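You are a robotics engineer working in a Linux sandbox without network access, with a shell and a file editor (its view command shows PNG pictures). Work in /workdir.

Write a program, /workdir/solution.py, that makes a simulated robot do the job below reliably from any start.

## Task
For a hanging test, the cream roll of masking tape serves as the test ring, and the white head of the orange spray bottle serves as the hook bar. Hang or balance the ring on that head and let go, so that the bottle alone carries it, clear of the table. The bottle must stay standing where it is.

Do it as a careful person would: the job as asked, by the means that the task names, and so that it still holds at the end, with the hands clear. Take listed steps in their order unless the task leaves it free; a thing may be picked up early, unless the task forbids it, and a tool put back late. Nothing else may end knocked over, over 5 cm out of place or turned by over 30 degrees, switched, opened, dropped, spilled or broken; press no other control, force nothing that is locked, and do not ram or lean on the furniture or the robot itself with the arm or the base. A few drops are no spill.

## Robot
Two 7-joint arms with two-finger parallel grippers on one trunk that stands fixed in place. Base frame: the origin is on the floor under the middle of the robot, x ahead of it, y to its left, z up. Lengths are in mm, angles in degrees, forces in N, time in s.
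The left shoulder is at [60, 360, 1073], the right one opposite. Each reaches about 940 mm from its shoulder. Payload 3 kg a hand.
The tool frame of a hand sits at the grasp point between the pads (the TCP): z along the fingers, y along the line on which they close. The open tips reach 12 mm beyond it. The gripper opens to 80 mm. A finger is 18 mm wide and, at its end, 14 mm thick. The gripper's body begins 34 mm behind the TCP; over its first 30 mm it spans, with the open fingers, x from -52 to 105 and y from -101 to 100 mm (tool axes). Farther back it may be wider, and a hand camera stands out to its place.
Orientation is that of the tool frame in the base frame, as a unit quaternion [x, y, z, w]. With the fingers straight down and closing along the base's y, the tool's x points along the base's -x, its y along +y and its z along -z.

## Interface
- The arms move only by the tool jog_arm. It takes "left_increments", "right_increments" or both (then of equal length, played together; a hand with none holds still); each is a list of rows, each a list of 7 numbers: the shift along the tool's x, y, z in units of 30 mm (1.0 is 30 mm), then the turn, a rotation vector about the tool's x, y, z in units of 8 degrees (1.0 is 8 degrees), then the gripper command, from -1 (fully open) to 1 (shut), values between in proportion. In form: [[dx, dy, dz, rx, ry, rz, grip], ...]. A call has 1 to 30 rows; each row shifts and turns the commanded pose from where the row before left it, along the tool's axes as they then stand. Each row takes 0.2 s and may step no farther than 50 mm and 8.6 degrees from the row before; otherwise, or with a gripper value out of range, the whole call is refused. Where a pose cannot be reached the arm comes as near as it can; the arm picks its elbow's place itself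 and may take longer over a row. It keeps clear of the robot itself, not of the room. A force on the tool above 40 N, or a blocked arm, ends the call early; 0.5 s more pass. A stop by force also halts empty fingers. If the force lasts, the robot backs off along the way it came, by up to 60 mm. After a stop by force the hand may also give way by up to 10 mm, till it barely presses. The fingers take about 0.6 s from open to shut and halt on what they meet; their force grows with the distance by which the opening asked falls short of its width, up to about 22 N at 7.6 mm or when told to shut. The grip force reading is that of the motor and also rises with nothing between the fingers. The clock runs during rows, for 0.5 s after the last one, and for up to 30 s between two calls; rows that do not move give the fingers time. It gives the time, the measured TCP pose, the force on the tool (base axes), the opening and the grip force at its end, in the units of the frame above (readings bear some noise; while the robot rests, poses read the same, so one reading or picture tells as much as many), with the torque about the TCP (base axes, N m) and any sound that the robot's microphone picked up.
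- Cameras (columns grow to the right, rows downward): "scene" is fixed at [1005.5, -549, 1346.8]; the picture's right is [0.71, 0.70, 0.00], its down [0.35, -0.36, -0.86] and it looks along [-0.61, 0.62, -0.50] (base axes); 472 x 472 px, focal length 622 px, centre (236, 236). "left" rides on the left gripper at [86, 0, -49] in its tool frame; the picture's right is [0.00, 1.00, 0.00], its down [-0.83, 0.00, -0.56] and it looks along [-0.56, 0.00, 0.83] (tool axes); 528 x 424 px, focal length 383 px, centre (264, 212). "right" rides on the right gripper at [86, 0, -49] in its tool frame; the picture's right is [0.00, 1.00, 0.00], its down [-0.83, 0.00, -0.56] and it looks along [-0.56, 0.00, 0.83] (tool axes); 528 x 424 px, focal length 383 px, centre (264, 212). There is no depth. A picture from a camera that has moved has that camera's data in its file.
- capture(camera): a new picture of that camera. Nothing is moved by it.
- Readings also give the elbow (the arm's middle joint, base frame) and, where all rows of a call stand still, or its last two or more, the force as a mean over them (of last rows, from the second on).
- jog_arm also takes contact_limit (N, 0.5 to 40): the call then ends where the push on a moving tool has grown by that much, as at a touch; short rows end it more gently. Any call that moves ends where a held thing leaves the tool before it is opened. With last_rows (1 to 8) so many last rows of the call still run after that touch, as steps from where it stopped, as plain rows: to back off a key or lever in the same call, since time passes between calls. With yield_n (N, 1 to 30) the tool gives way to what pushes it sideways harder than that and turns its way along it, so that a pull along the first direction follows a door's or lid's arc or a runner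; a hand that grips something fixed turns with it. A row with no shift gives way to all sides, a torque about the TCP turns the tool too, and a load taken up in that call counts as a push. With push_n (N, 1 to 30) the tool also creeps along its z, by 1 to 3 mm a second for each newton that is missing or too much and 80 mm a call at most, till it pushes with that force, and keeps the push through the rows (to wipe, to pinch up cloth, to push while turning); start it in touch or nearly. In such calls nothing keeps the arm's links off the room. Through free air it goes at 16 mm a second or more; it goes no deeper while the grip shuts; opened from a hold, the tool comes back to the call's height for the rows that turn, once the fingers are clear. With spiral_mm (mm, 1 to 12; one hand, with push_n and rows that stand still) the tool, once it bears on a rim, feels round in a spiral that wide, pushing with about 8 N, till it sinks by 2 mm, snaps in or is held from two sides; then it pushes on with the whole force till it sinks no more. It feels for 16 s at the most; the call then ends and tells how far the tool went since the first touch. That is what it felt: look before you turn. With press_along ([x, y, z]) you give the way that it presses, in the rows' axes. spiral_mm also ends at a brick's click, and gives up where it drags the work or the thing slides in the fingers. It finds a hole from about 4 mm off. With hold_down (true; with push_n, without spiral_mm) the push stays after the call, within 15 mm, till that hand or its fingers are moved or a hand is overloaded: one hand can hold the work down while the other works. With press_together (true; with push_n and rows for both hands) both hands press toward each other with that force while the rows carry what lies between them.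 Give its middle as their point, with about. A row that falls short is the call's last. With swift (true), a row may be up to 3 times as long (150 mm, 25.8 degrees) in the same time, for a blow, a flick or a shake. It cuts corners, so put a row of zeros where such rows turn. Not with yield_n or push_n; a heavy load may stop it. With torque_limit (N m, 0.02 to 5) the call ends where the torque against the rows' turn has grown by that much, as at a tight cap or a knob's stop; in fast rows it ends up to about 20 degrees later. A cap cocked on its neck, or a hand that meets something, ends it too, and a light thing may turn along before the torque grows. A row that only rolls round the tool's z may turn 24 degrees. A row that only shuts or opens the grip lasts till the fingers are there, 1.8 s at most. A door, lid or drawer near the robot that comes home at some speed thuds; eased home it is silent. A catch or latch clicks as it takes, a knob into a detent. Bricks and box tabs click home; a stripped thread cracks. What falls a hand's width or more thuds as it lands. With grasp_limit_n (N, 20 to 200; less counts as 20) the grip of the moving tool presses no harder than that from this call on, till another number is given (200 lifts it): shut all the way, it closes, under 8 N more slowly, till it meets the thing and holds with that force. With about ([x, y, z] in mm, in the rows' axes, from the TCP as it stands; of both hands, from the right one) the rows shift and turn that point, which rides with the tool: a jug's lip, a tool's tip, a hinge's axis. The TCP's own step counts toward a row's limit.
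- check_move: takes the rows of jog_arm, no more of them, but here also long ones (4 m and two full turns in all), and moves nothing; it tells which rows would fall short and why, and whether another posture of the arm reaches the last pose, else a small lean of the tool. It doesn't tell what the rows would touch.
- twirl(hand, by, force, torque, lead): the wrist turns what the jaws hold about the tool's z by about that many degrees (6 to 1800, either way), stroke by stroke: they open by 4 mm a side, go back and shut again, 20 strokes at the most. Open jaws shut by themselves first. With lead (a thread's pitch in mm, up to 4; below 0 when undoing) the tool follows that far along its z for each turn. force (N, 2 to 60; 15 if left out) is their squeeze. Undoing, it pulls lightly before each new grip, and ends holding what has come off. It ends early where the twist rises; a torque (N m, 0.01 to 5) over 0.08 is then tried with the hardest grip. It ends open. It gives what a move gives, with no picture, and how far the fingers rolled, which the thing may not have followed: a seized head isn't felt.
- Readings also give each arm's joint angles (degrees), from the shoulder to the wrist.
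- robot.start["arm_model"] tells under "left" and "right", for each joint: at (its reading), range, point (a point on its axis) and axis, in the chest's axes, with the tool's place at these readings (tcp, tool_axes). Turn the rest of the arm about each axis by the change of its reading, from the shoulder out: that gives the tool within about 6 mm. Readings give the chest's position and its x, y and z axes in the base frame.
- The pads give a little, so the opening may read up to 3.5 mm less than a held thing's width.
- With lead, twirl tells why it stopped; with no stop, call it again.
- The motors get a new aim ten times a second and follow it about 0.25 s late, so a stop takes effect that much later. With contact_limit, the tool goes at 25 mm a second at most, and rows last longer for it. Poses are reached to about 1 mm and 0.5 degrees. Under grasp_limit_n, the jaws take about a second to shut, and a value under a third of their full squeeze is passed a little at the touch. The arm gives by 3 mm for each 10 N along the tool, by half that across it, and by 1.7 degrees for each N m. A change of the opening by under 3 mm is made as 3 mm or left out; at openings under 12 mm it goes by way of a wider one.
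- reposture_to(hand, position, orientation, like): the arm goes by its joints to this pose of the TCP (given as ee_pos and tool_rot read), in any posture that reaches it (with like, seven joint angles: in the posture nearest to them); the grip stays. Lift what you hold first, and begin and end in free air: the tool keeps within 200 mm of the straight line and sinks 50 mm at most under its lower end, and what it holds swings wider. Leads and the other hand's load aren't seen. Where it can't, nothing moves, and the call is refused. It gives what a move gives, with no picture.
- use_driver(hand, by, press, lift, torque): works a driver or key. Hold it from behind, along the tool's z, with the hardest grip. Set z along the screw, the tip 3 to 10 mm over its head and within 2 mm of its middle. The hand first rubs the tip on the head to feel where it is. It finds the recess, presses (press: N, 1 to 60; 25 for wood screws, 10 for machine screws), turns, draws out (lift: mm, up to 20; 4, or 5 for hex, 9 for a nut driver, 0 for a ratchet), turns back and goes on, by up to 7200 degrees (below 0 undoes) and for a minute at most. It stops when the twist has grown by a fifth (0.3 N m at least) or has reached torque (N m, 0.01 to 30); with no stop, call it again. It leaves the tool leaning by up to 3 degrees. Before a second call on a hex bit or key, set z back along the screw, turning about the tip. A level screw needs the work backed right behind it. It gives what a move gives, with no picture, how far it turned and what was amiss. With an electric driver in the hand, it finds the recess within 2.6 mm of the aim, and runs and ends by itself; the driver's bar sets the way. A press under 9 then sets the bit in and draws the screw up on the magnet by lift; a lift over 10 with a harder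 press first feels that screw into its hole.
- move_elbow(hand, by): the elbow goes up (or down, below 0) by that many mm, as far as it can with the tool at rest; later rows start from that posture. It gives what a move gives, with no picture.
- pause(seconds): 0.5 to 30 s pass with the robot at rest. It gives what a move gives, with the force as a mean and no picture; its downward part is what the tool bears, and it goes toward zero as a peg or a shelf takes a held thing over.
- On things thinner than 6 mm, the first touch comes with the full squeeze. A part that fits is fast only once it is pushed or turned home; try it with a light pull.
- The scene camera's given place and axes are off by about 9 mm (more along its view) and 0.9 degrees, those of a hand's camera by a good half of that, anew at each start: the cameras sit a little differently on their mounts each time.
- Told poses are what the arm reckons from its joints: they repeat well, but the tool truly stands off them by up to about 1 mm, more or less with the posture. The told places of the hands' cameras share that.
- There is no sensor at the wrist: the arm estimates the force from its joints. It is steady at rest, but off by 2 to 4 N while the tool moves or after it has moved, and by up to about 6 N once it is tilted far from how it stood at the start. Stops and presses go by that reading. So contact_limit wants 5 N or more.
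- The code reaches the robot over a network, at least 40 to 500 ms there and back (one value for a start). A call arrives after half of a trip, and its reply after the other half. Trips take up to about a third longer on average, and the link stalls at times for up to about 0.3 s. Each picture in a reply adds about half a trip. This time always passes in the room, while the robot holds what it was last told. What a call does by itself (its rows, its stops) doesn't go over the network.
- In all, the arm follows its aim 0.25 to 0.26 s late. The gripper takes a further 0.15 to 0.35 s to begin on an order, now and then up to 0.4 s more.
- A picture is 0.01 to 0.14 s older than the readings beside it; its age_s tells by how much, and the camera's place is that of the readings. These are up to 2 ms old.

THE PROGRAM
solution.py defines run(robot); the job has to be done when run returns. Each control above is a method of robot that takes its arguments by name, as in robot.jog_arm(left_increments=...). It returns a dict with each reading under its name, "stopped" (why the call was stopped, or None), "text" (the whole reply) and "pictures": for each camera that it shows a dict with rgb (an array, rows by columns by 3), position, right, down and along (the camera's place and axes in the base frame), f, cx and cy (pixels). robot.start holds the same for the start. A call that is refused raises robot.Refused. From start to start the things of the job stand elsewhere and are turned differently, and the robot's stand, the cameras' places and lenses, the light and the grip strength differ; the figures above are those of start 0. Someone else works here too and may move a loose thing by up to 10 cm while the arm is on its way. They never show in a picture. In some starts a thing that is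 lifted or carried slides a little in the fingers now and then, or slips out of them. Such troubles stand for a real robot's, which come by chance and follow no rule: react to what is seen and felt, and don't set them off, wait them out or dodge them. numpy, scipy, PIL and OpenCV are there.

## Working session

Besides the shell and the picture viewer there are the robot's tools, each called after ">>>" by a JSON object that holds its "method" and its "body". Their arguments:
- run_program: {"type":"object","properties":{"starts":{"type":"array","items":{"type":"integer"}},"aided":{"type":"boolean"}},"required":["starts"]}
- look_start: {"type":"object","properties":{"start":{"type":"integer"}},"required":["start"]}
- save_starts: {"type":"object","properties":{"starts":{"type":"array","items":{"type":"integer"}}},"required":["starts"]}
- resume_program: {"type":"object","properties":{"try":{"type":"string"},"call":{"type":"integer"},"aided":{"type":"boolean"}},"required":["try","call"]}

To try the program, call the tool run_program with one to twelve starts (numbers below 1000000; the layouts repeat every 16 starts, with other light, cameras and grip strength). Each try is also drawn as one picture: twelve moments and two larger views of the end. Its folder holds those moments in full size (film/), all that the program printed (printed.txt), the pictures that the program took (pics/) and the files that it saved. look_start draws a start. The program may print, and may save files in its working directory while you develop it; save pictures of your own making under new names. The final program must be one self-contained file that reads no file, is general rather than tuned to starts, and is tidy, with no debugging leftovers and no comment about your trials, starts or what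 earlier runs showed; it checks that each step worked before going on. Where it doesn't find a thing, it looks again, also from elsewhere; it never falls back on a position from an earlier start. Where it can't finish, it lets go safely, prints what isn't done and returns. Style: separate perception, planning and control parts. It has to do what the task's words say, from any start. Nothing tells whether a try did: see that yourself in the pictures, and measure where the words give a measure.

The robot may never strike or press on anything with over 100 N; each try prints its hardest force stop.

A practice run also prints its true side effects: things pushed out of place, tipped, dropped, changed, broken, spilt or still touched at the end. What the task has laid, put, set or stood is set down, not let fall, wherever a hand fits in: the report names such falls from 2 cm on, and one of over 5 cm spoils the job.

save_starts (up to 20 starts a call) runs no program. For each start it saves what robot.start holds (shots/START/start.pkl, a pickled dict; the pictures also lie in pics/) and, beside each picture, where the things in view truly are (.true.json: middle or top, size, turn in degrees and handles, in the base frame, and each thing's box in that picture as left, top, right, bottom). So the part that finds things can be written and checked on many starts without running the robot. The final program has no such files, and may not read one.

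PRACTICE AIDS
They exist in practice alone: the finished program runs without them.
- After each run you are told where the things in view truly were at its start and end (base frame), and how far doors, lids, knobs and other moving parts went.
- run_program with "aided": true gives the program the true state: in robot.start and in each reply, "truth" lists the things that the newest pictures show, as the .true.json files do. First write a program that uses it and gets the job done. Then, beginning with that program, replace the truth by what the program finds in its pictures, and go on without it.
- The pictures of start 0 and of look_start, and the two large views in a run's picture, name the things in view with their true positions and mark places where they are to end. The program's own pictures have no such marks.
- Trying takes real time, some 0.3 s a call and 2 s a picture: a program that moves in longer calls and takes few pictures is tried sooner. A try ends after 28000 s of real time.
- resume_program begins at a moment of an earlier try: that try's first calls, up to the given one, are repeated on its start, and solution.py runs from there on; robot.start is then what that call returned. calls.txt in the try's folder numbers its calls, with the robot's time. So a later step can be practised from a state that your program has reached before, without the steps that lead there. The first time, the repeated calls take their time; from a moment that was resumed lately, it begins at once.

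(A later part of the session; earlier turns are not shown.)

```bash
cd /workdir && cat src/30_control.py dev/aided.py
```

```text
# ---------------------------------------------------------------- control

GAP_OPEN, GAP_READY, GAP_LOOSE, GAP_SHUT = 80.0, 46.0, 31.0, 0.0
TOUCH = 6.0  # N


class Setback(Exception):
    """A step went wrong in a way that a new attempt may put right."""


class Failure(Exception):
    """The job cannot be finished."""


class Arm:
    """Moves one arm by jog rows and tells its latest readings."""

    def __init__(self, robot, hand, readings):
        self.robot, self.hand, self.readings = robot, hand, readings
        self.kinematics = Kinematics(robot.start, hand)
        self.opening = GAP_OPEN
        self.load = None  # the roll's pose in the tool frame, while it is held

    def read(self, name):
        return self.readings[f"{self.hand}_{name}"]

    @property
    def pose(self):
        return Pose(np.array(self.read("ee_pos")), Rotation.from_quat(self.read("tool_rot")).as_matrix())

    @property
    def outline(self):
        return self.kinematics.outline(self.read("joint angles"))

    @property
    def holds_wall(self):
        return self.opening == GAP_SHUT and abs(self.read("finger_gap") - RING_WALL) < 6.0

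    def jog(self, rows, **limits):
        """Play rows of (shift, turn); returns why they were stopped, or None."""
        grip = 1.0 - 2.0 * self.opening / GAP_OPEN
        rows = [[*map(float, shift / 30.0), *map(float, twist / 8.0), grip] for shift, twist in rows]
        for first in range(0, len(rows), 30):
            reply = self.robot.jog_arm(**{f"{self.hand}_increments": rows[first:first + 30]}, **limits)
            self.readings.update(reply)
            if self.load is not None and not self.holds_wall:
                self.load = None
                raise Setback("the roll slipped out of the fingers")
            if reply["stopped"]:
                return reply["stopped"]
        return None

    def follow(self, poses, **limits):
        steps = zip([self.pose] + poses, poses)
        return self.jog([(a.local(b.position), a.turn_to(b)) for a, b in steps], **limits)

    def is_at(self, goal, slack=3.0):
        return (np.linalg.norm(goal.position - self.pose.position) < slack
                and np.linalg.norm(self.pose.turn_to(goal)) < slack)

    def move(self, goal, step=20.0, **limits):
        """Straight to `goal`, which has to be reached."""
        stopped = self.follow(straight_path(self.pose, goal, step), **limits)
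        if stopped or not self.is_at(goal, 5.0):
            raise Setback(f"the {self.hand} hand fell short: {stopped or 'out of reach'}")

    def feel(self, goal, step=4.0):
        """Slowly toward `goal`; tells whether a touch ended the move."""
        return self.follow(straight_path(self.pose, goal, step), contact_limit=TOUCH) is not None

    def rise(self, height, step=15.0):
        self.follow(straight_path(self.pose, self.pose.shifted(height * UP), step))

    def set_opening(self, opening):
        self.opening, self.load = opening, None
        self.jog([(np.zeros(3), np.zeros(3))])


class Job:
    """Finds, fetches and balances the roll, checking each step."""

    ATTEMPTS = 8

    def __init__(self, robot):
        self.robot = robot
        readings = dict(robot.start)
        self.arms = {hand: Arm(robot, hand, readings) for hand in HANDS}
        self.kinematics = {hand: arm.kinematics for hand, arm in self.arms.items()}
        self.bottle = None

    def other(self, arm):
        return next(other for other in self.arms.values() if other is not arm)

    def look(self, camera):
        return View(self.robot.capture(camera=camera)["pictures"][camera])

    # -- moving about

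    def travel(self, arm, goal):
        """Through free air to `goal`, clear of table, bottle and the other arm."""
        body = [PALM, finger_points(arm.opening)] + ([arm.load.place(ring_points())] if arm.load else [])
        for _ in range(2):
            path = plan_path(arm.kinematics, arm.read("joint angles"), arm.pose, goal, np.vstack(body),
                             self.bottle, [self.other(arm).outline])
            if path is None:
                raise Setback(f"there is no clear way for the {arm.hand} hand")
            stopped = arm.follow(path)
            if stopped:
                raise Setback(f"the {arm.hand} hand was stopped: {stopped}")
            if arm.is_at(goal):
                return
        raise Setback(f"the {arm.hand} hand fell short")

    def park(self, arm):
        if not arm.is_at(rest_pose(arm.kinematics), 10.0):
            self.travel(arm, rest_pose(arm.kinematics))

    # -- fetching

    def come_over(self, arm, goal, middle):
        """Bring the hand over `goal`, a pose at the roll, and return where its camera sees the roll."""
        self.park(self.other(arm))
        self.travel(arm, standoff(goal))
        return self.sight_ring(arm, middle)

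    def pull_nearer(self, pull, middle):
        arm = self.arms[pull.hand]
        arm.opening = GAP_SHUT
        shift = self.come_over(arm, pull.start, middle) - middle
        start = pull.start.shifted(shift)
        arm.move(start.shifted(35.0 * UP))
        if arm.feel(start):
            raise Setback("the fingers met something over the roll's hole")
        arm.move(start.shifted(pull.shift), 8.0, contact_limit=15.0)
        arm.move(arm.pose.shifted(-8.0 * unit(pull.shift)))
        arm.rise(STANDOFF)

    def pick(self, carry, middle):
        arm = self.arms[carry.hand]
        arm.opening = GAP_READY
        middle = self.come_over(arm, carry.grasp.tool_pose(middle, carry.pick_side), middle)
        goal = carry.grasp.tool_pose(middle, carry.pick_side)
        arm.move(goal.shifted(35.0 * UP))
        touched = arm.feel(goal.shifted(-20.0 * UP))
        tips = arm.pose.place(finger_points(GAP_READY))[:, 2].min()
        if not touched or abs(tips - (middle[2] - RING_HEIGHT / 2)) > 12.0:
            raise Setback("the fingers did not find the table beside the roll's wall")
        middle = np.array([middle[0], middle[1], tips + RING_HEIGHT / 2])
        arm.move(carry.grasp.tool_pose(middle, carry.pick_side))
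        arm.set_opening(GAP_SHUT)
        if not arm.holds_wall:
            raise Setback("the fingers missed the roll's wall")
        arm.load = arm.pose.inverse() @ Pose(middle)
        self.bottle = self.bottle.shifted((tips - self.bottle.position[2]) * UP)
        arm.rise(45.0)
    # aided stand-ins
    def truth(self):
        self.T.update({t['name']:t for t in self.robot.capture(camera='scene')['truth']}) ; return self.T
    def sight_ring(self, arm, middle):
        self.snap(arm.hand,'over'); m=np.array(self.T['masking tape']['centre']); m[2]=762.5
        if np.linalg.norm(m-middle)>20: raise Setback('moved')
        return m
    def snap(self,cam,tag):
        r=self.robot.capture(camera=cam); self.T.update({t['name']:t for t in r['truth']})
        self.log.append(dict(tag=tag,cam=cam,pic=r['pictures'][cam],truth=dict(self.T),read={k:v for k,v in self.arms['left'].readings.items() if k not in('pictures','arm_model')}))
    def get(self):
        b=self.T['small spray bottle']; yaw=b['yaw']+180
        self.bottle=Pose(np.array([*b['centre'][:2],750.])-8.5*heading(yaw),turn([0,0,yaw]))
        return np.array(self.T['masking tape']['centre'])
    def say(self,n):
        a=self.T['masking tape']; print('##',n,self.arms['left'].readings['time'],np.round(self.bottle.local(a['centre'])-SEAT,1),a['tilt'],self.T['small spray bottle']['centre'])
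    def do(self):
        self.T={t['name']:t for t in self.robot.start['truth']}; self.log=[]
        for k in range(5):
            try:
                m=self.get(); m[2]=762.5
                plan=plan_fetch(self.kinematics,m,self.bottle,lambda p:True); print(m,type(plan).__name__,plan.hand,getattr(plan,'grasp',''))
                if plan is None: return
                if isinstance(plan,Pull):
                    self.pull_nearer(plan,m); self.snap(plan.hand,'pulled'); continue
                self.pick(plan,m); arm=self.arms[plan.hand]; eye=self.other(arm)
                print('table',self.bottle.position,'gap',arm.read('finger_gap'))
                self.snap(arm.hand,'held')
                seat=plan.grasp.tool_pose(self.bottle.place(SEAT),plan.seat_side)
                self.travel(arm,seat.shifted(HOVER*UP))
                view=plan_view(eye.kinematics,self.bottle.place([15,0,200]),seat_views(self.bottle),self.bottle,[arm.outline])
                eye.opening=GAP_OPEN; self.travel(eye,view)
                self.snap(eye.hand,'hover'); self.get(); self.say('hover'); self.snap('scene','hover')
                off=self.bottle.place(SEAT)+HOVER*UP-self.T['masking tape']['centre']
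                seat=arm.pose.shifted(off-HOVER*UP)
                arm.move(seat.shifted(6*UP)); self.snap(eye.hand,'near')
                t=arm.feel(seat.shifted(-4*UP),2.0); self.snap(eye.hand,'touch'); self.say(f'touch {t}')
                arm.set_opening(GAP_LOOSE); self.snap(eye.hand,'loose')
                arm.rise(60,10); self.park(arm); self.snap(eye.hand,'end'); self.say('end'); self.snap('scene','end')
                return
            except Setback as e:
                print('SETBACK',e,self.arms['left'].readings['time'])
                for arm in self.arms.values():
                    if arm.pose.position[2]<850: arm.set_opening(GAP_READY); arm.rise(100)
                self.robot.pause(seconds=2)
                self.snap('scene','setback'); self.snap('left','setback'); self.snap('right','setback'); print(self.T['masking tape']['centre'],self.T['masking tape']['tilt'])
def run(robot):
    import pickle
    job=Job(robot)
    try: job.do()
    finally: pickle.dump(job.log,open('log.pkl','wb'))
```

```bash
cd /workdir && ls runs && cat dev/logsheet.py dev/mont.py dev/sheet.py && python3 -c "
import pickle,numpy as np
s=pickle.load(open('shots/0/start.pkl','rb'))
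print(s.keys()); print({k:(v if k!='rgb' else v.shape) for k,v in s['pictures']['left'].items()})
" && cat shots/0/pics/000_scene.true.json | head -80; nproc; python3 -c "import cv2,scipy,numpy;print(cv2.__version__,scipy.__version__,numpy.__version__)"
```

```text
002_start0
003_start0
004_start0
005_start0
006_start0
007_start0
008_start1
008_start2
008_start3
008_start5
009_start10
009_start11
009_start12
009_start13
009_start14
009_start15
009_start17
009_start4
009_start6
009_start7
009_start8
009_start9
010_start13
010_start15
import pickle,sys,numpy as np
from PIL import Image,ImageDraw
out=sys.argv[1]; tags=sys.argv[2].split(','); runs=sys.argv[3:]
W,H=396,318
im=Image.new('RGB',(W*len(tags),H*len(runs)))
for j,r in enumerate(runs):
    L=pickle.load(open(f'runs/{r}/log.pkl','rb'))
    for i,t in enumerate(tags):
        e=[x for x in L if x['tag']==t and x['cam']!='scene']
        if e:
            p=Image.fromarray(e[-1]['pic']['rgb']).rotate(180).resize((W,H)); ImageDraw.Draw(p).text((3,H-12),r+' '+t,fill=(0,255,0)); im.paste(p,(W*i,H*j))
im.save(out)
import sys
from PIL import Image,ImageDraw
fs=sys.argv[3:]; n=int(sys.argv[2])
im=Image.new('RGB',(528*n,424*((len(fs)+n-1)//n)))
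for i,f in enumerate(fs):
    p=Image.open(f).convert('RGB')
    if 'left' in f or 'right' in f: p=p.rotate(180)
    p.thumbnail((528,424)); ImageDraw.Draw(p).text((4,410),f[-40:],fill=(0,255,0))
    im.paste(p,(528*(i%n),424*(i//n)))
im.save(sys.argv[1])
import pickle,json,sys,numpy as np
from PIL import Image,ImageDraw
S=[int(a) for a in sys.argv[2:]]
W=472+528*2
im=Image.new('RGB',(W,472*len(S)))
for i,s in enumerate(S):
    d=pickle.load(open(f'shots/{s}/start.pkl','rb'))
    x=0
    for c in ['scene','right','left']:
        p=Image.fromarray(d['pictures'][c]['rgb']); im.paste(p,(x,472*i)); x+=p.width
    ImageDraw.Draw(im).text((5,472*i+5),str(s),fill=(0,255,0))
im.save(sys.argv[1])
dict_keys(['stopped', 'text', 'time', 'left_ee_pos', 'left_tool_rot', 'left_wrist_force', 'left_wrist_torque', 'left_finger_gap', 'left_grasp_force', 'left_joint angles', 'left_elbow', 'right_ee_pos', 'right_tool_rot', 'right_wrist_force', 'right_wrist_torque', 'right_finger_gap', 'right_grasp_force', 'right_joint angles', 'right_elbow', 'chest position', 'chest axes', 'pictures', 'arm_model'])
{'position': array([ 467.1,  138.6, 1207.8]), 'right': array([1.e-04, 1.e+00, 1.e-03]), 'down': array([ 8.273e-01, -6.000e-04,  5.618e-01]), 'along': array([ 5.618e-01,  8.000e-04, -8.273e-01]), 'f': 382.9, 'cx': 264.0, 'cy': 212.0, 'age_s': 0.016, 'rgb': (424, 528, 3)}
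{"time_s": 0.0, "things": [{"name": "masking tape", "centre": [700.0, 0.0, 762.0], "size": [112.0, 112.0, 25.0], "yaw": -90.0, "tilt": 0, "foot_top_z": [750.0, 775.0], "box": [309, 353, 398, 428]}, {"name": "small spray bottle", "centre": [685.0, -192.0, 862.0], "size": [99.0, 52.0, 225.0], "yaw": -90.0, "tilt": 0, "foot_top_z": [750.0, 975.0], "box": [206, 297, 288, 472]}, {"name": "small spray bottle trigger", "centre": [685.0, -161.0, 930.0], "handles": [[685.0, -154.0, 925.0]], "moves": "turns", "axis": [-1.0, 0.0, 0.0], "pivot": [685.0, -165.0, 953.0], "now": -0.0, "shut_open": [0.0, 20.0], "box": [263, 331, 278, 361]}]}2
4.12.0 1.16.1 2.3.5
```

```bash
cd /workdir && python3 dev/sheet.py dev/a.png 0 1 2 3 && python3 -c "
from PIL import Image; print(Image.open('/workdir/dev/a.png').size)"
```

```text
(1528, 1888)
```

View /workdir/dev/a.png

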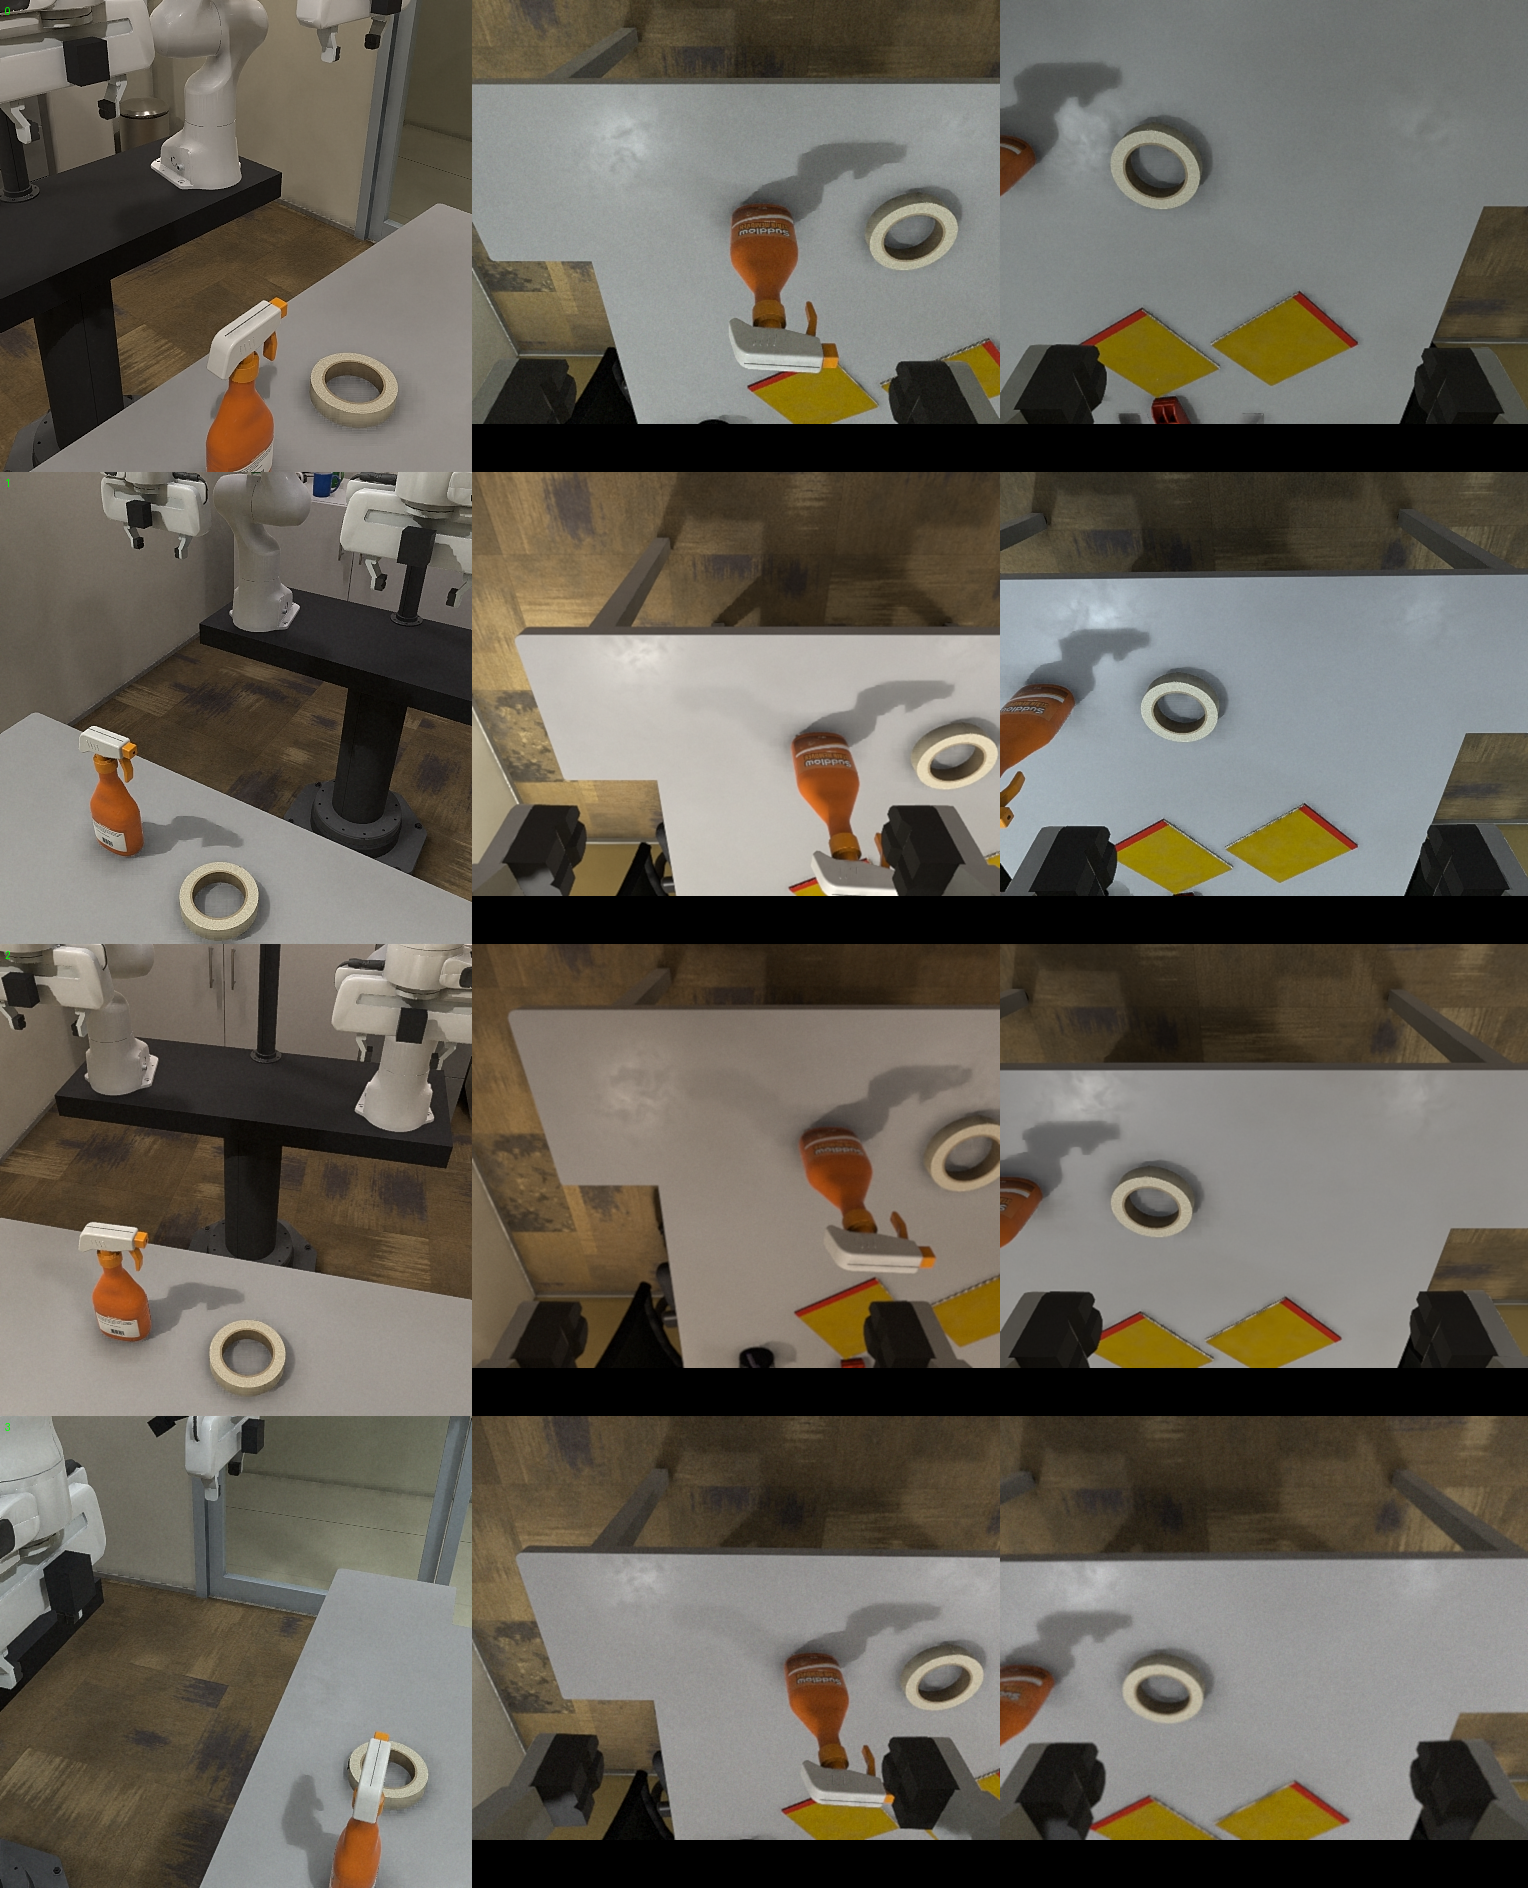

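```bash
cd /workdir && python3 dev/logsheet.py dev/b.png over,held,hover,touch,end 009_start17 009_start6 009_start7 009_start9 009_start12
```

```text
(no output)
```

View /workdir/dev/b.png

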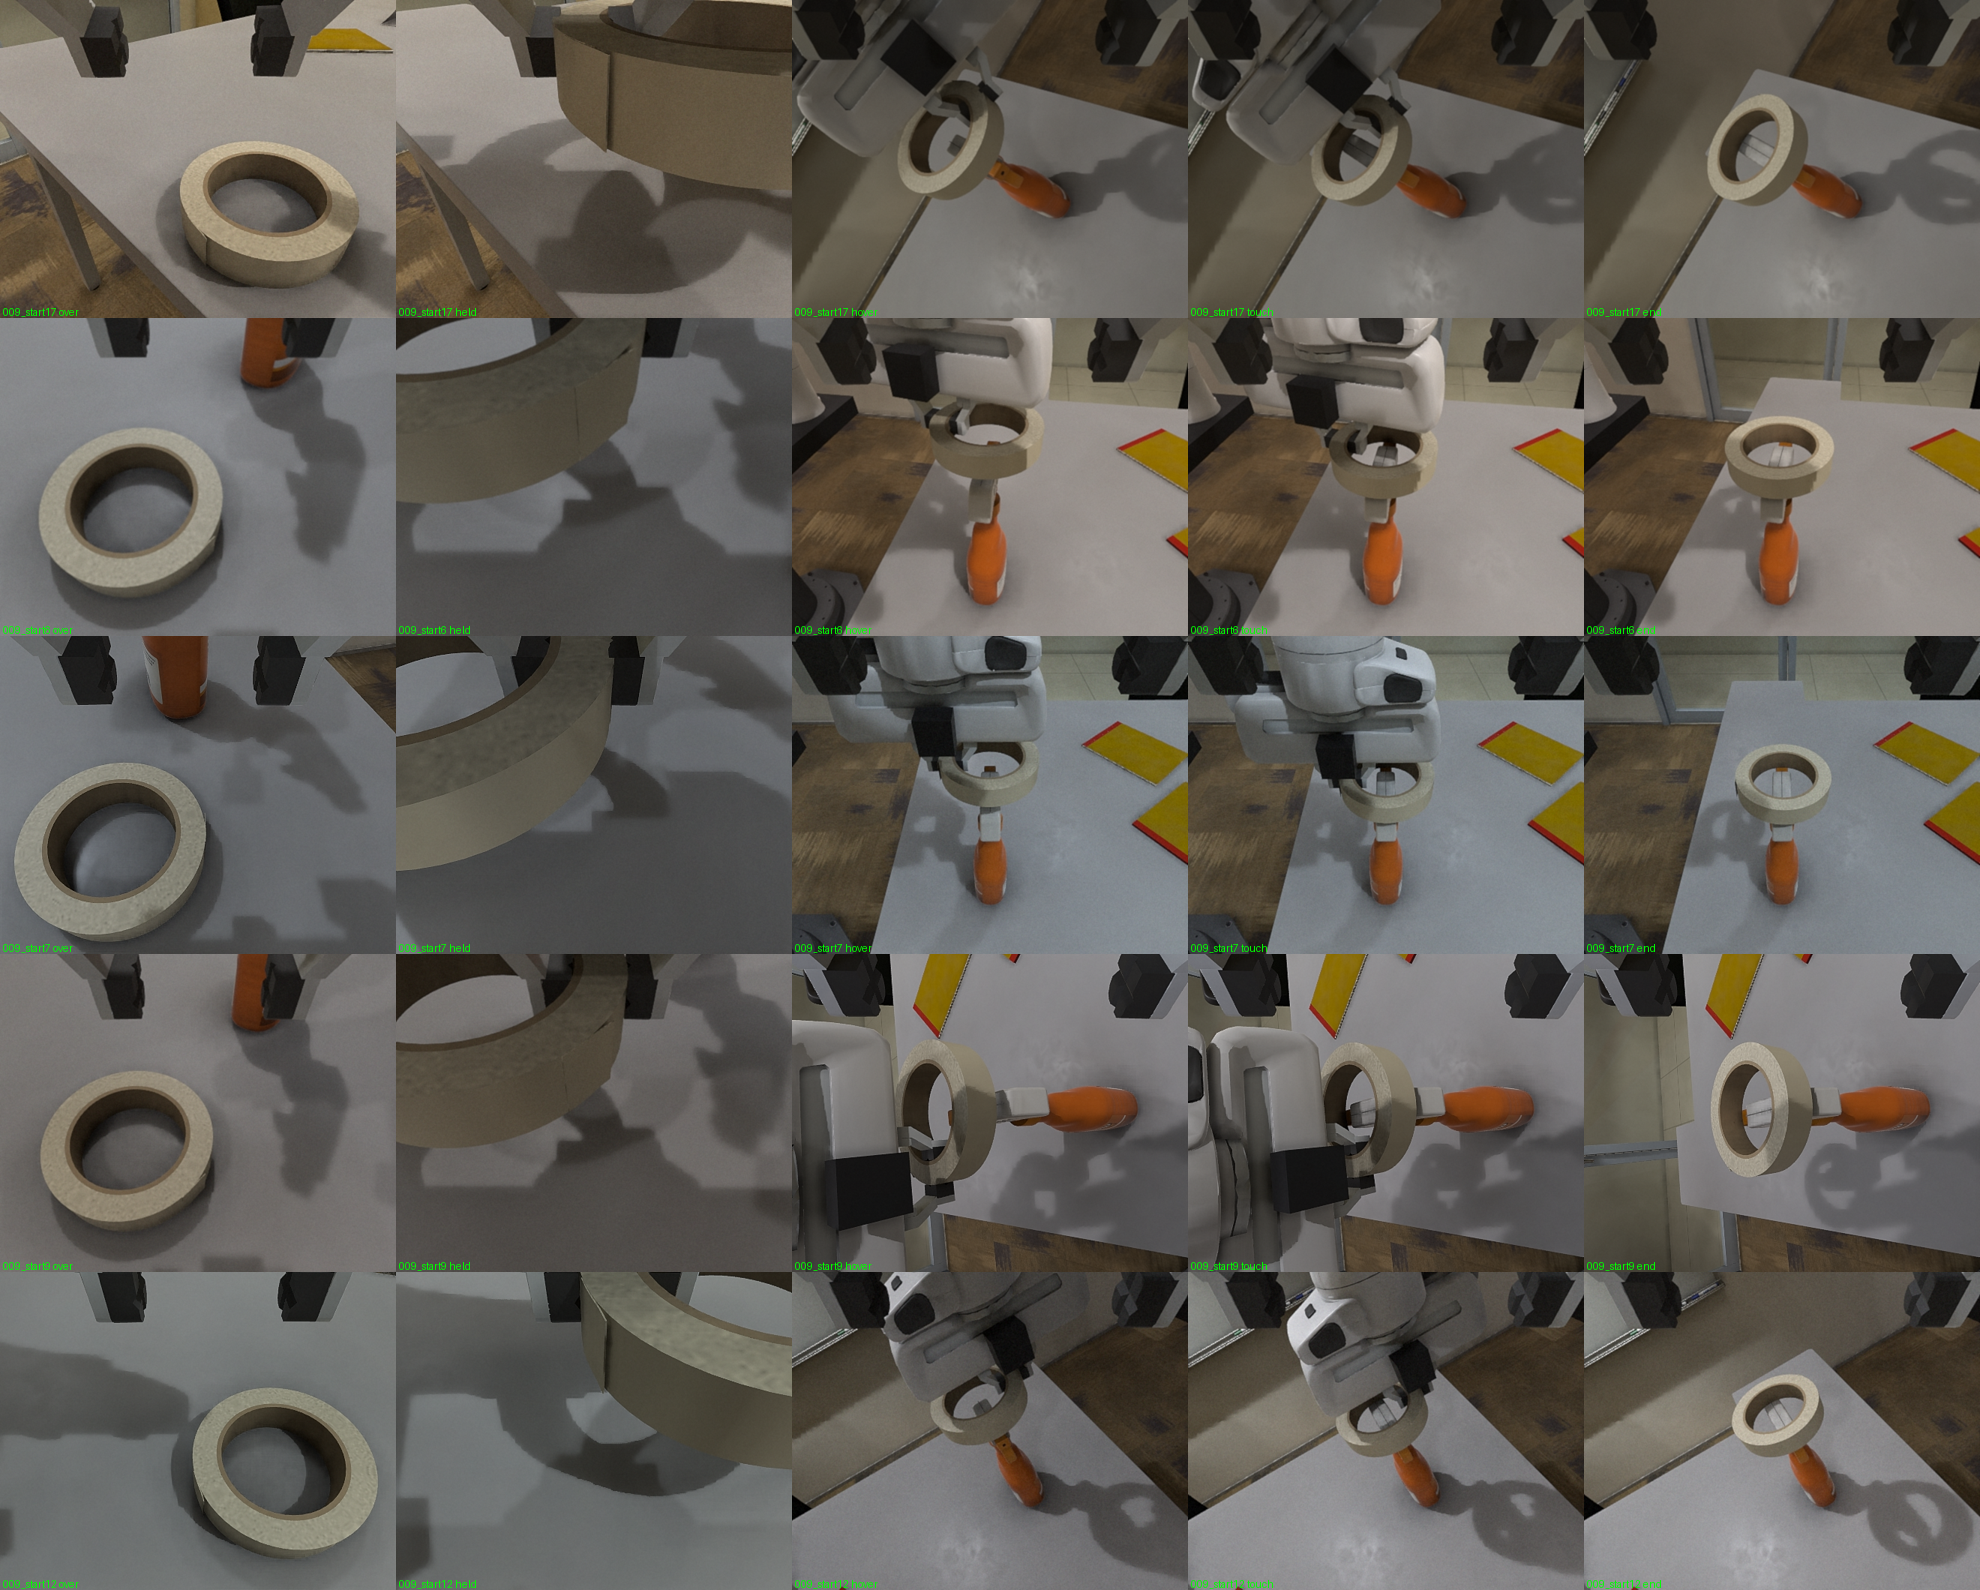

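```bash
cd /workdir && cat > dev/feat.py <<'EOF'
import pickle,sys,numpy as np,cv2
from PIL import Image
def get(r,t):
    if r.isdigit(): return pickle.load(open(f'shots/{r}/start.pkl','rb'))['pictures'][t]
    L=pickle.load(open(f'runs/{r}/log.pkl','rb'))
    return [x for x in L if x['tag']==t and x['cam']!='scene'][-1]['pic']
rows=[]
for r,t in [('009_start17','touch'),('009_start7','touch'),('009_start12','touch'),('2','scene')]:
    p=get(r,t); im=p['rgb'][:424,:472] if t!='scene' else p['rgb'][48:,:]
    l=np.log(cv2.GaussianBlur(im.astype(np.float32),(0,0),0.8)+6)
    lum=l.mean(2); y=(l[...,0]+l[...,1])/2-l[...,2]; red=l[...,0]-l[...,1]
    g=lambda a,lo,hi: np.dstack([np.clip((a-lo)/(hi-lo)*255,0,255).astype(np.uint8)]*3)
    rows.append(np.hstack([im,g(lum,3,5.5),g(y,-0.15,0.6),g(red,-0.15,0.6)]))
Image.fromarray(np.vstack(rows)).save('dev/a.png')
EOF
python3 dev/feat.py
```

```text
(no output)
```

View /workdir/dev/a.png

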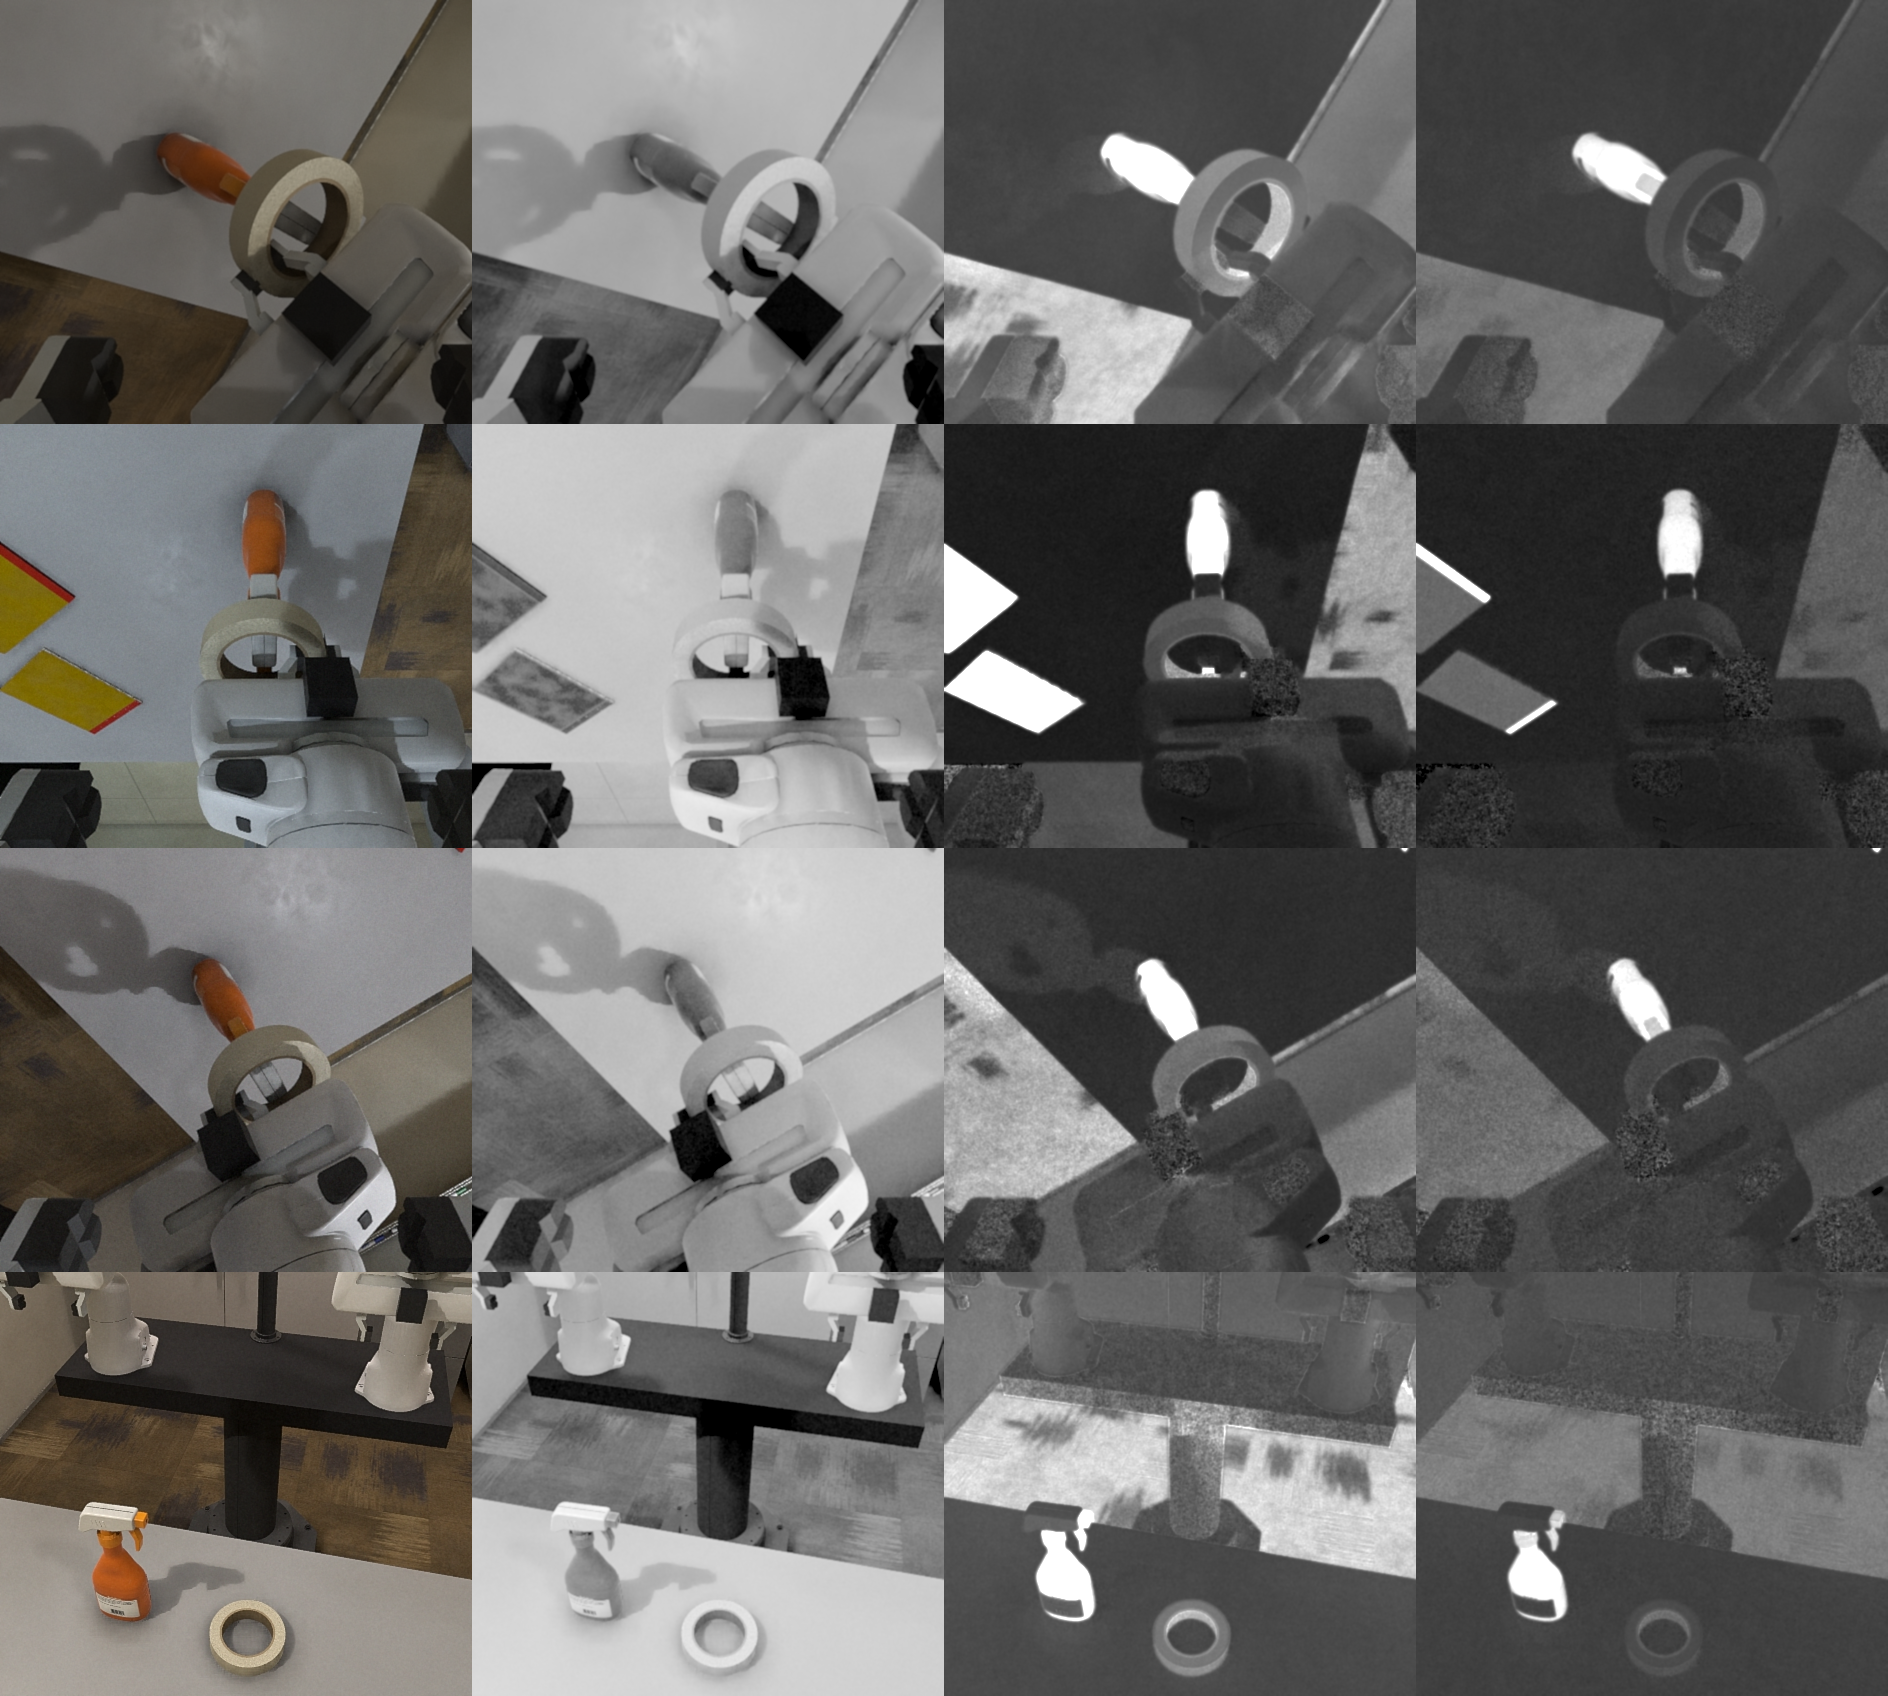

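```bash
cd /workdir && python3 -c "
import pickle,numpy as np
from PIL import Image
P=pickle.load(open('runs/002_start0/pics.pkl','rb'))
im=Image.new('RGB',(528*4,424*2))
for i,(n,p) in enumerate(P):
    print(n,np.round(p['position']-[685,-200.5,750]),np.round(p['along'],2))
    im.paste(Image.fromarray(p['rgb']).rotate(180),(528*(i%4),424*(i//4)))
im.save('dev/a.png')
"; cat dev/rect.py
```

```text
obl [-155.    8.  350.] [ 0.71  0.   -0.71]
side [-190.    8.  180.] [1. 0. 0.]
side2 [-134.    8.  206.] [ 1.  0. -0.]
side3 [-295.    9.  227.] [ 0.98  0.   -0.19]
top [-39.   9. 386.] [ 0.16 -0.   -0.99]
ring [-68. 248. 408.] [ 0.2  -0.   -0.98]
frontobl [ -0. 184. 372.] [ 0.   -0.7  -0.71]
front [  0. 208. 194.] [ 0. -1.  0.]
import pickle,numpy as np,cv2
def proj(p,X):
    d=X-p['position']; z=d@p['along']
    return np.stack([p['cx']+p['f']*(d@p['right'])/z,p['cy']+p['f']*(d@p['down'])/z],-1)
def rect(p,o,u,v,ur,vr,s=5,g=10):
    a=np.arange(ur[0],ur[1],1/s); b=np.arange(vr[1],vr[0],-1/s)
    A,B=np.meshgrid(a,b); X=np.array(o)+A[...,None]*np.array(u)+B[...,None]*np.array(v)
    q=(proj(p,X)-0.5).astype(np.float32)
    im=cv2.remap(p['rgb'],q[...,0],q[...,1],cv2.INTER_CUBIC)
    im=np.clip(im*1.4,0,255).astype(np.uint8); ov=im.copy()
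    for k in range(int(np.ceil(ur[0]/g))*g,ur[1],g):
        x=int((k-ur[0])*s); cv2.line(ov,(x,0),(x,im.shape[0]),(0,255,255),1); cv2.putText(im,str(k),(x+1,12),0,0.35,(255,255,255))
    for k in range(int(np.ceil(vr[0]/g))*g,vr[1],g):
        y=int((vr[1]-k)*s); cv2.line(ov,(0,y),(im.shape[1],y),(0,255,255),1); cv2.putText(im,str(k),(1,y-2),0,0.35,(255,255,255))
    return cv2.addWeighted(im,0.75,ov,0.25,0)
```

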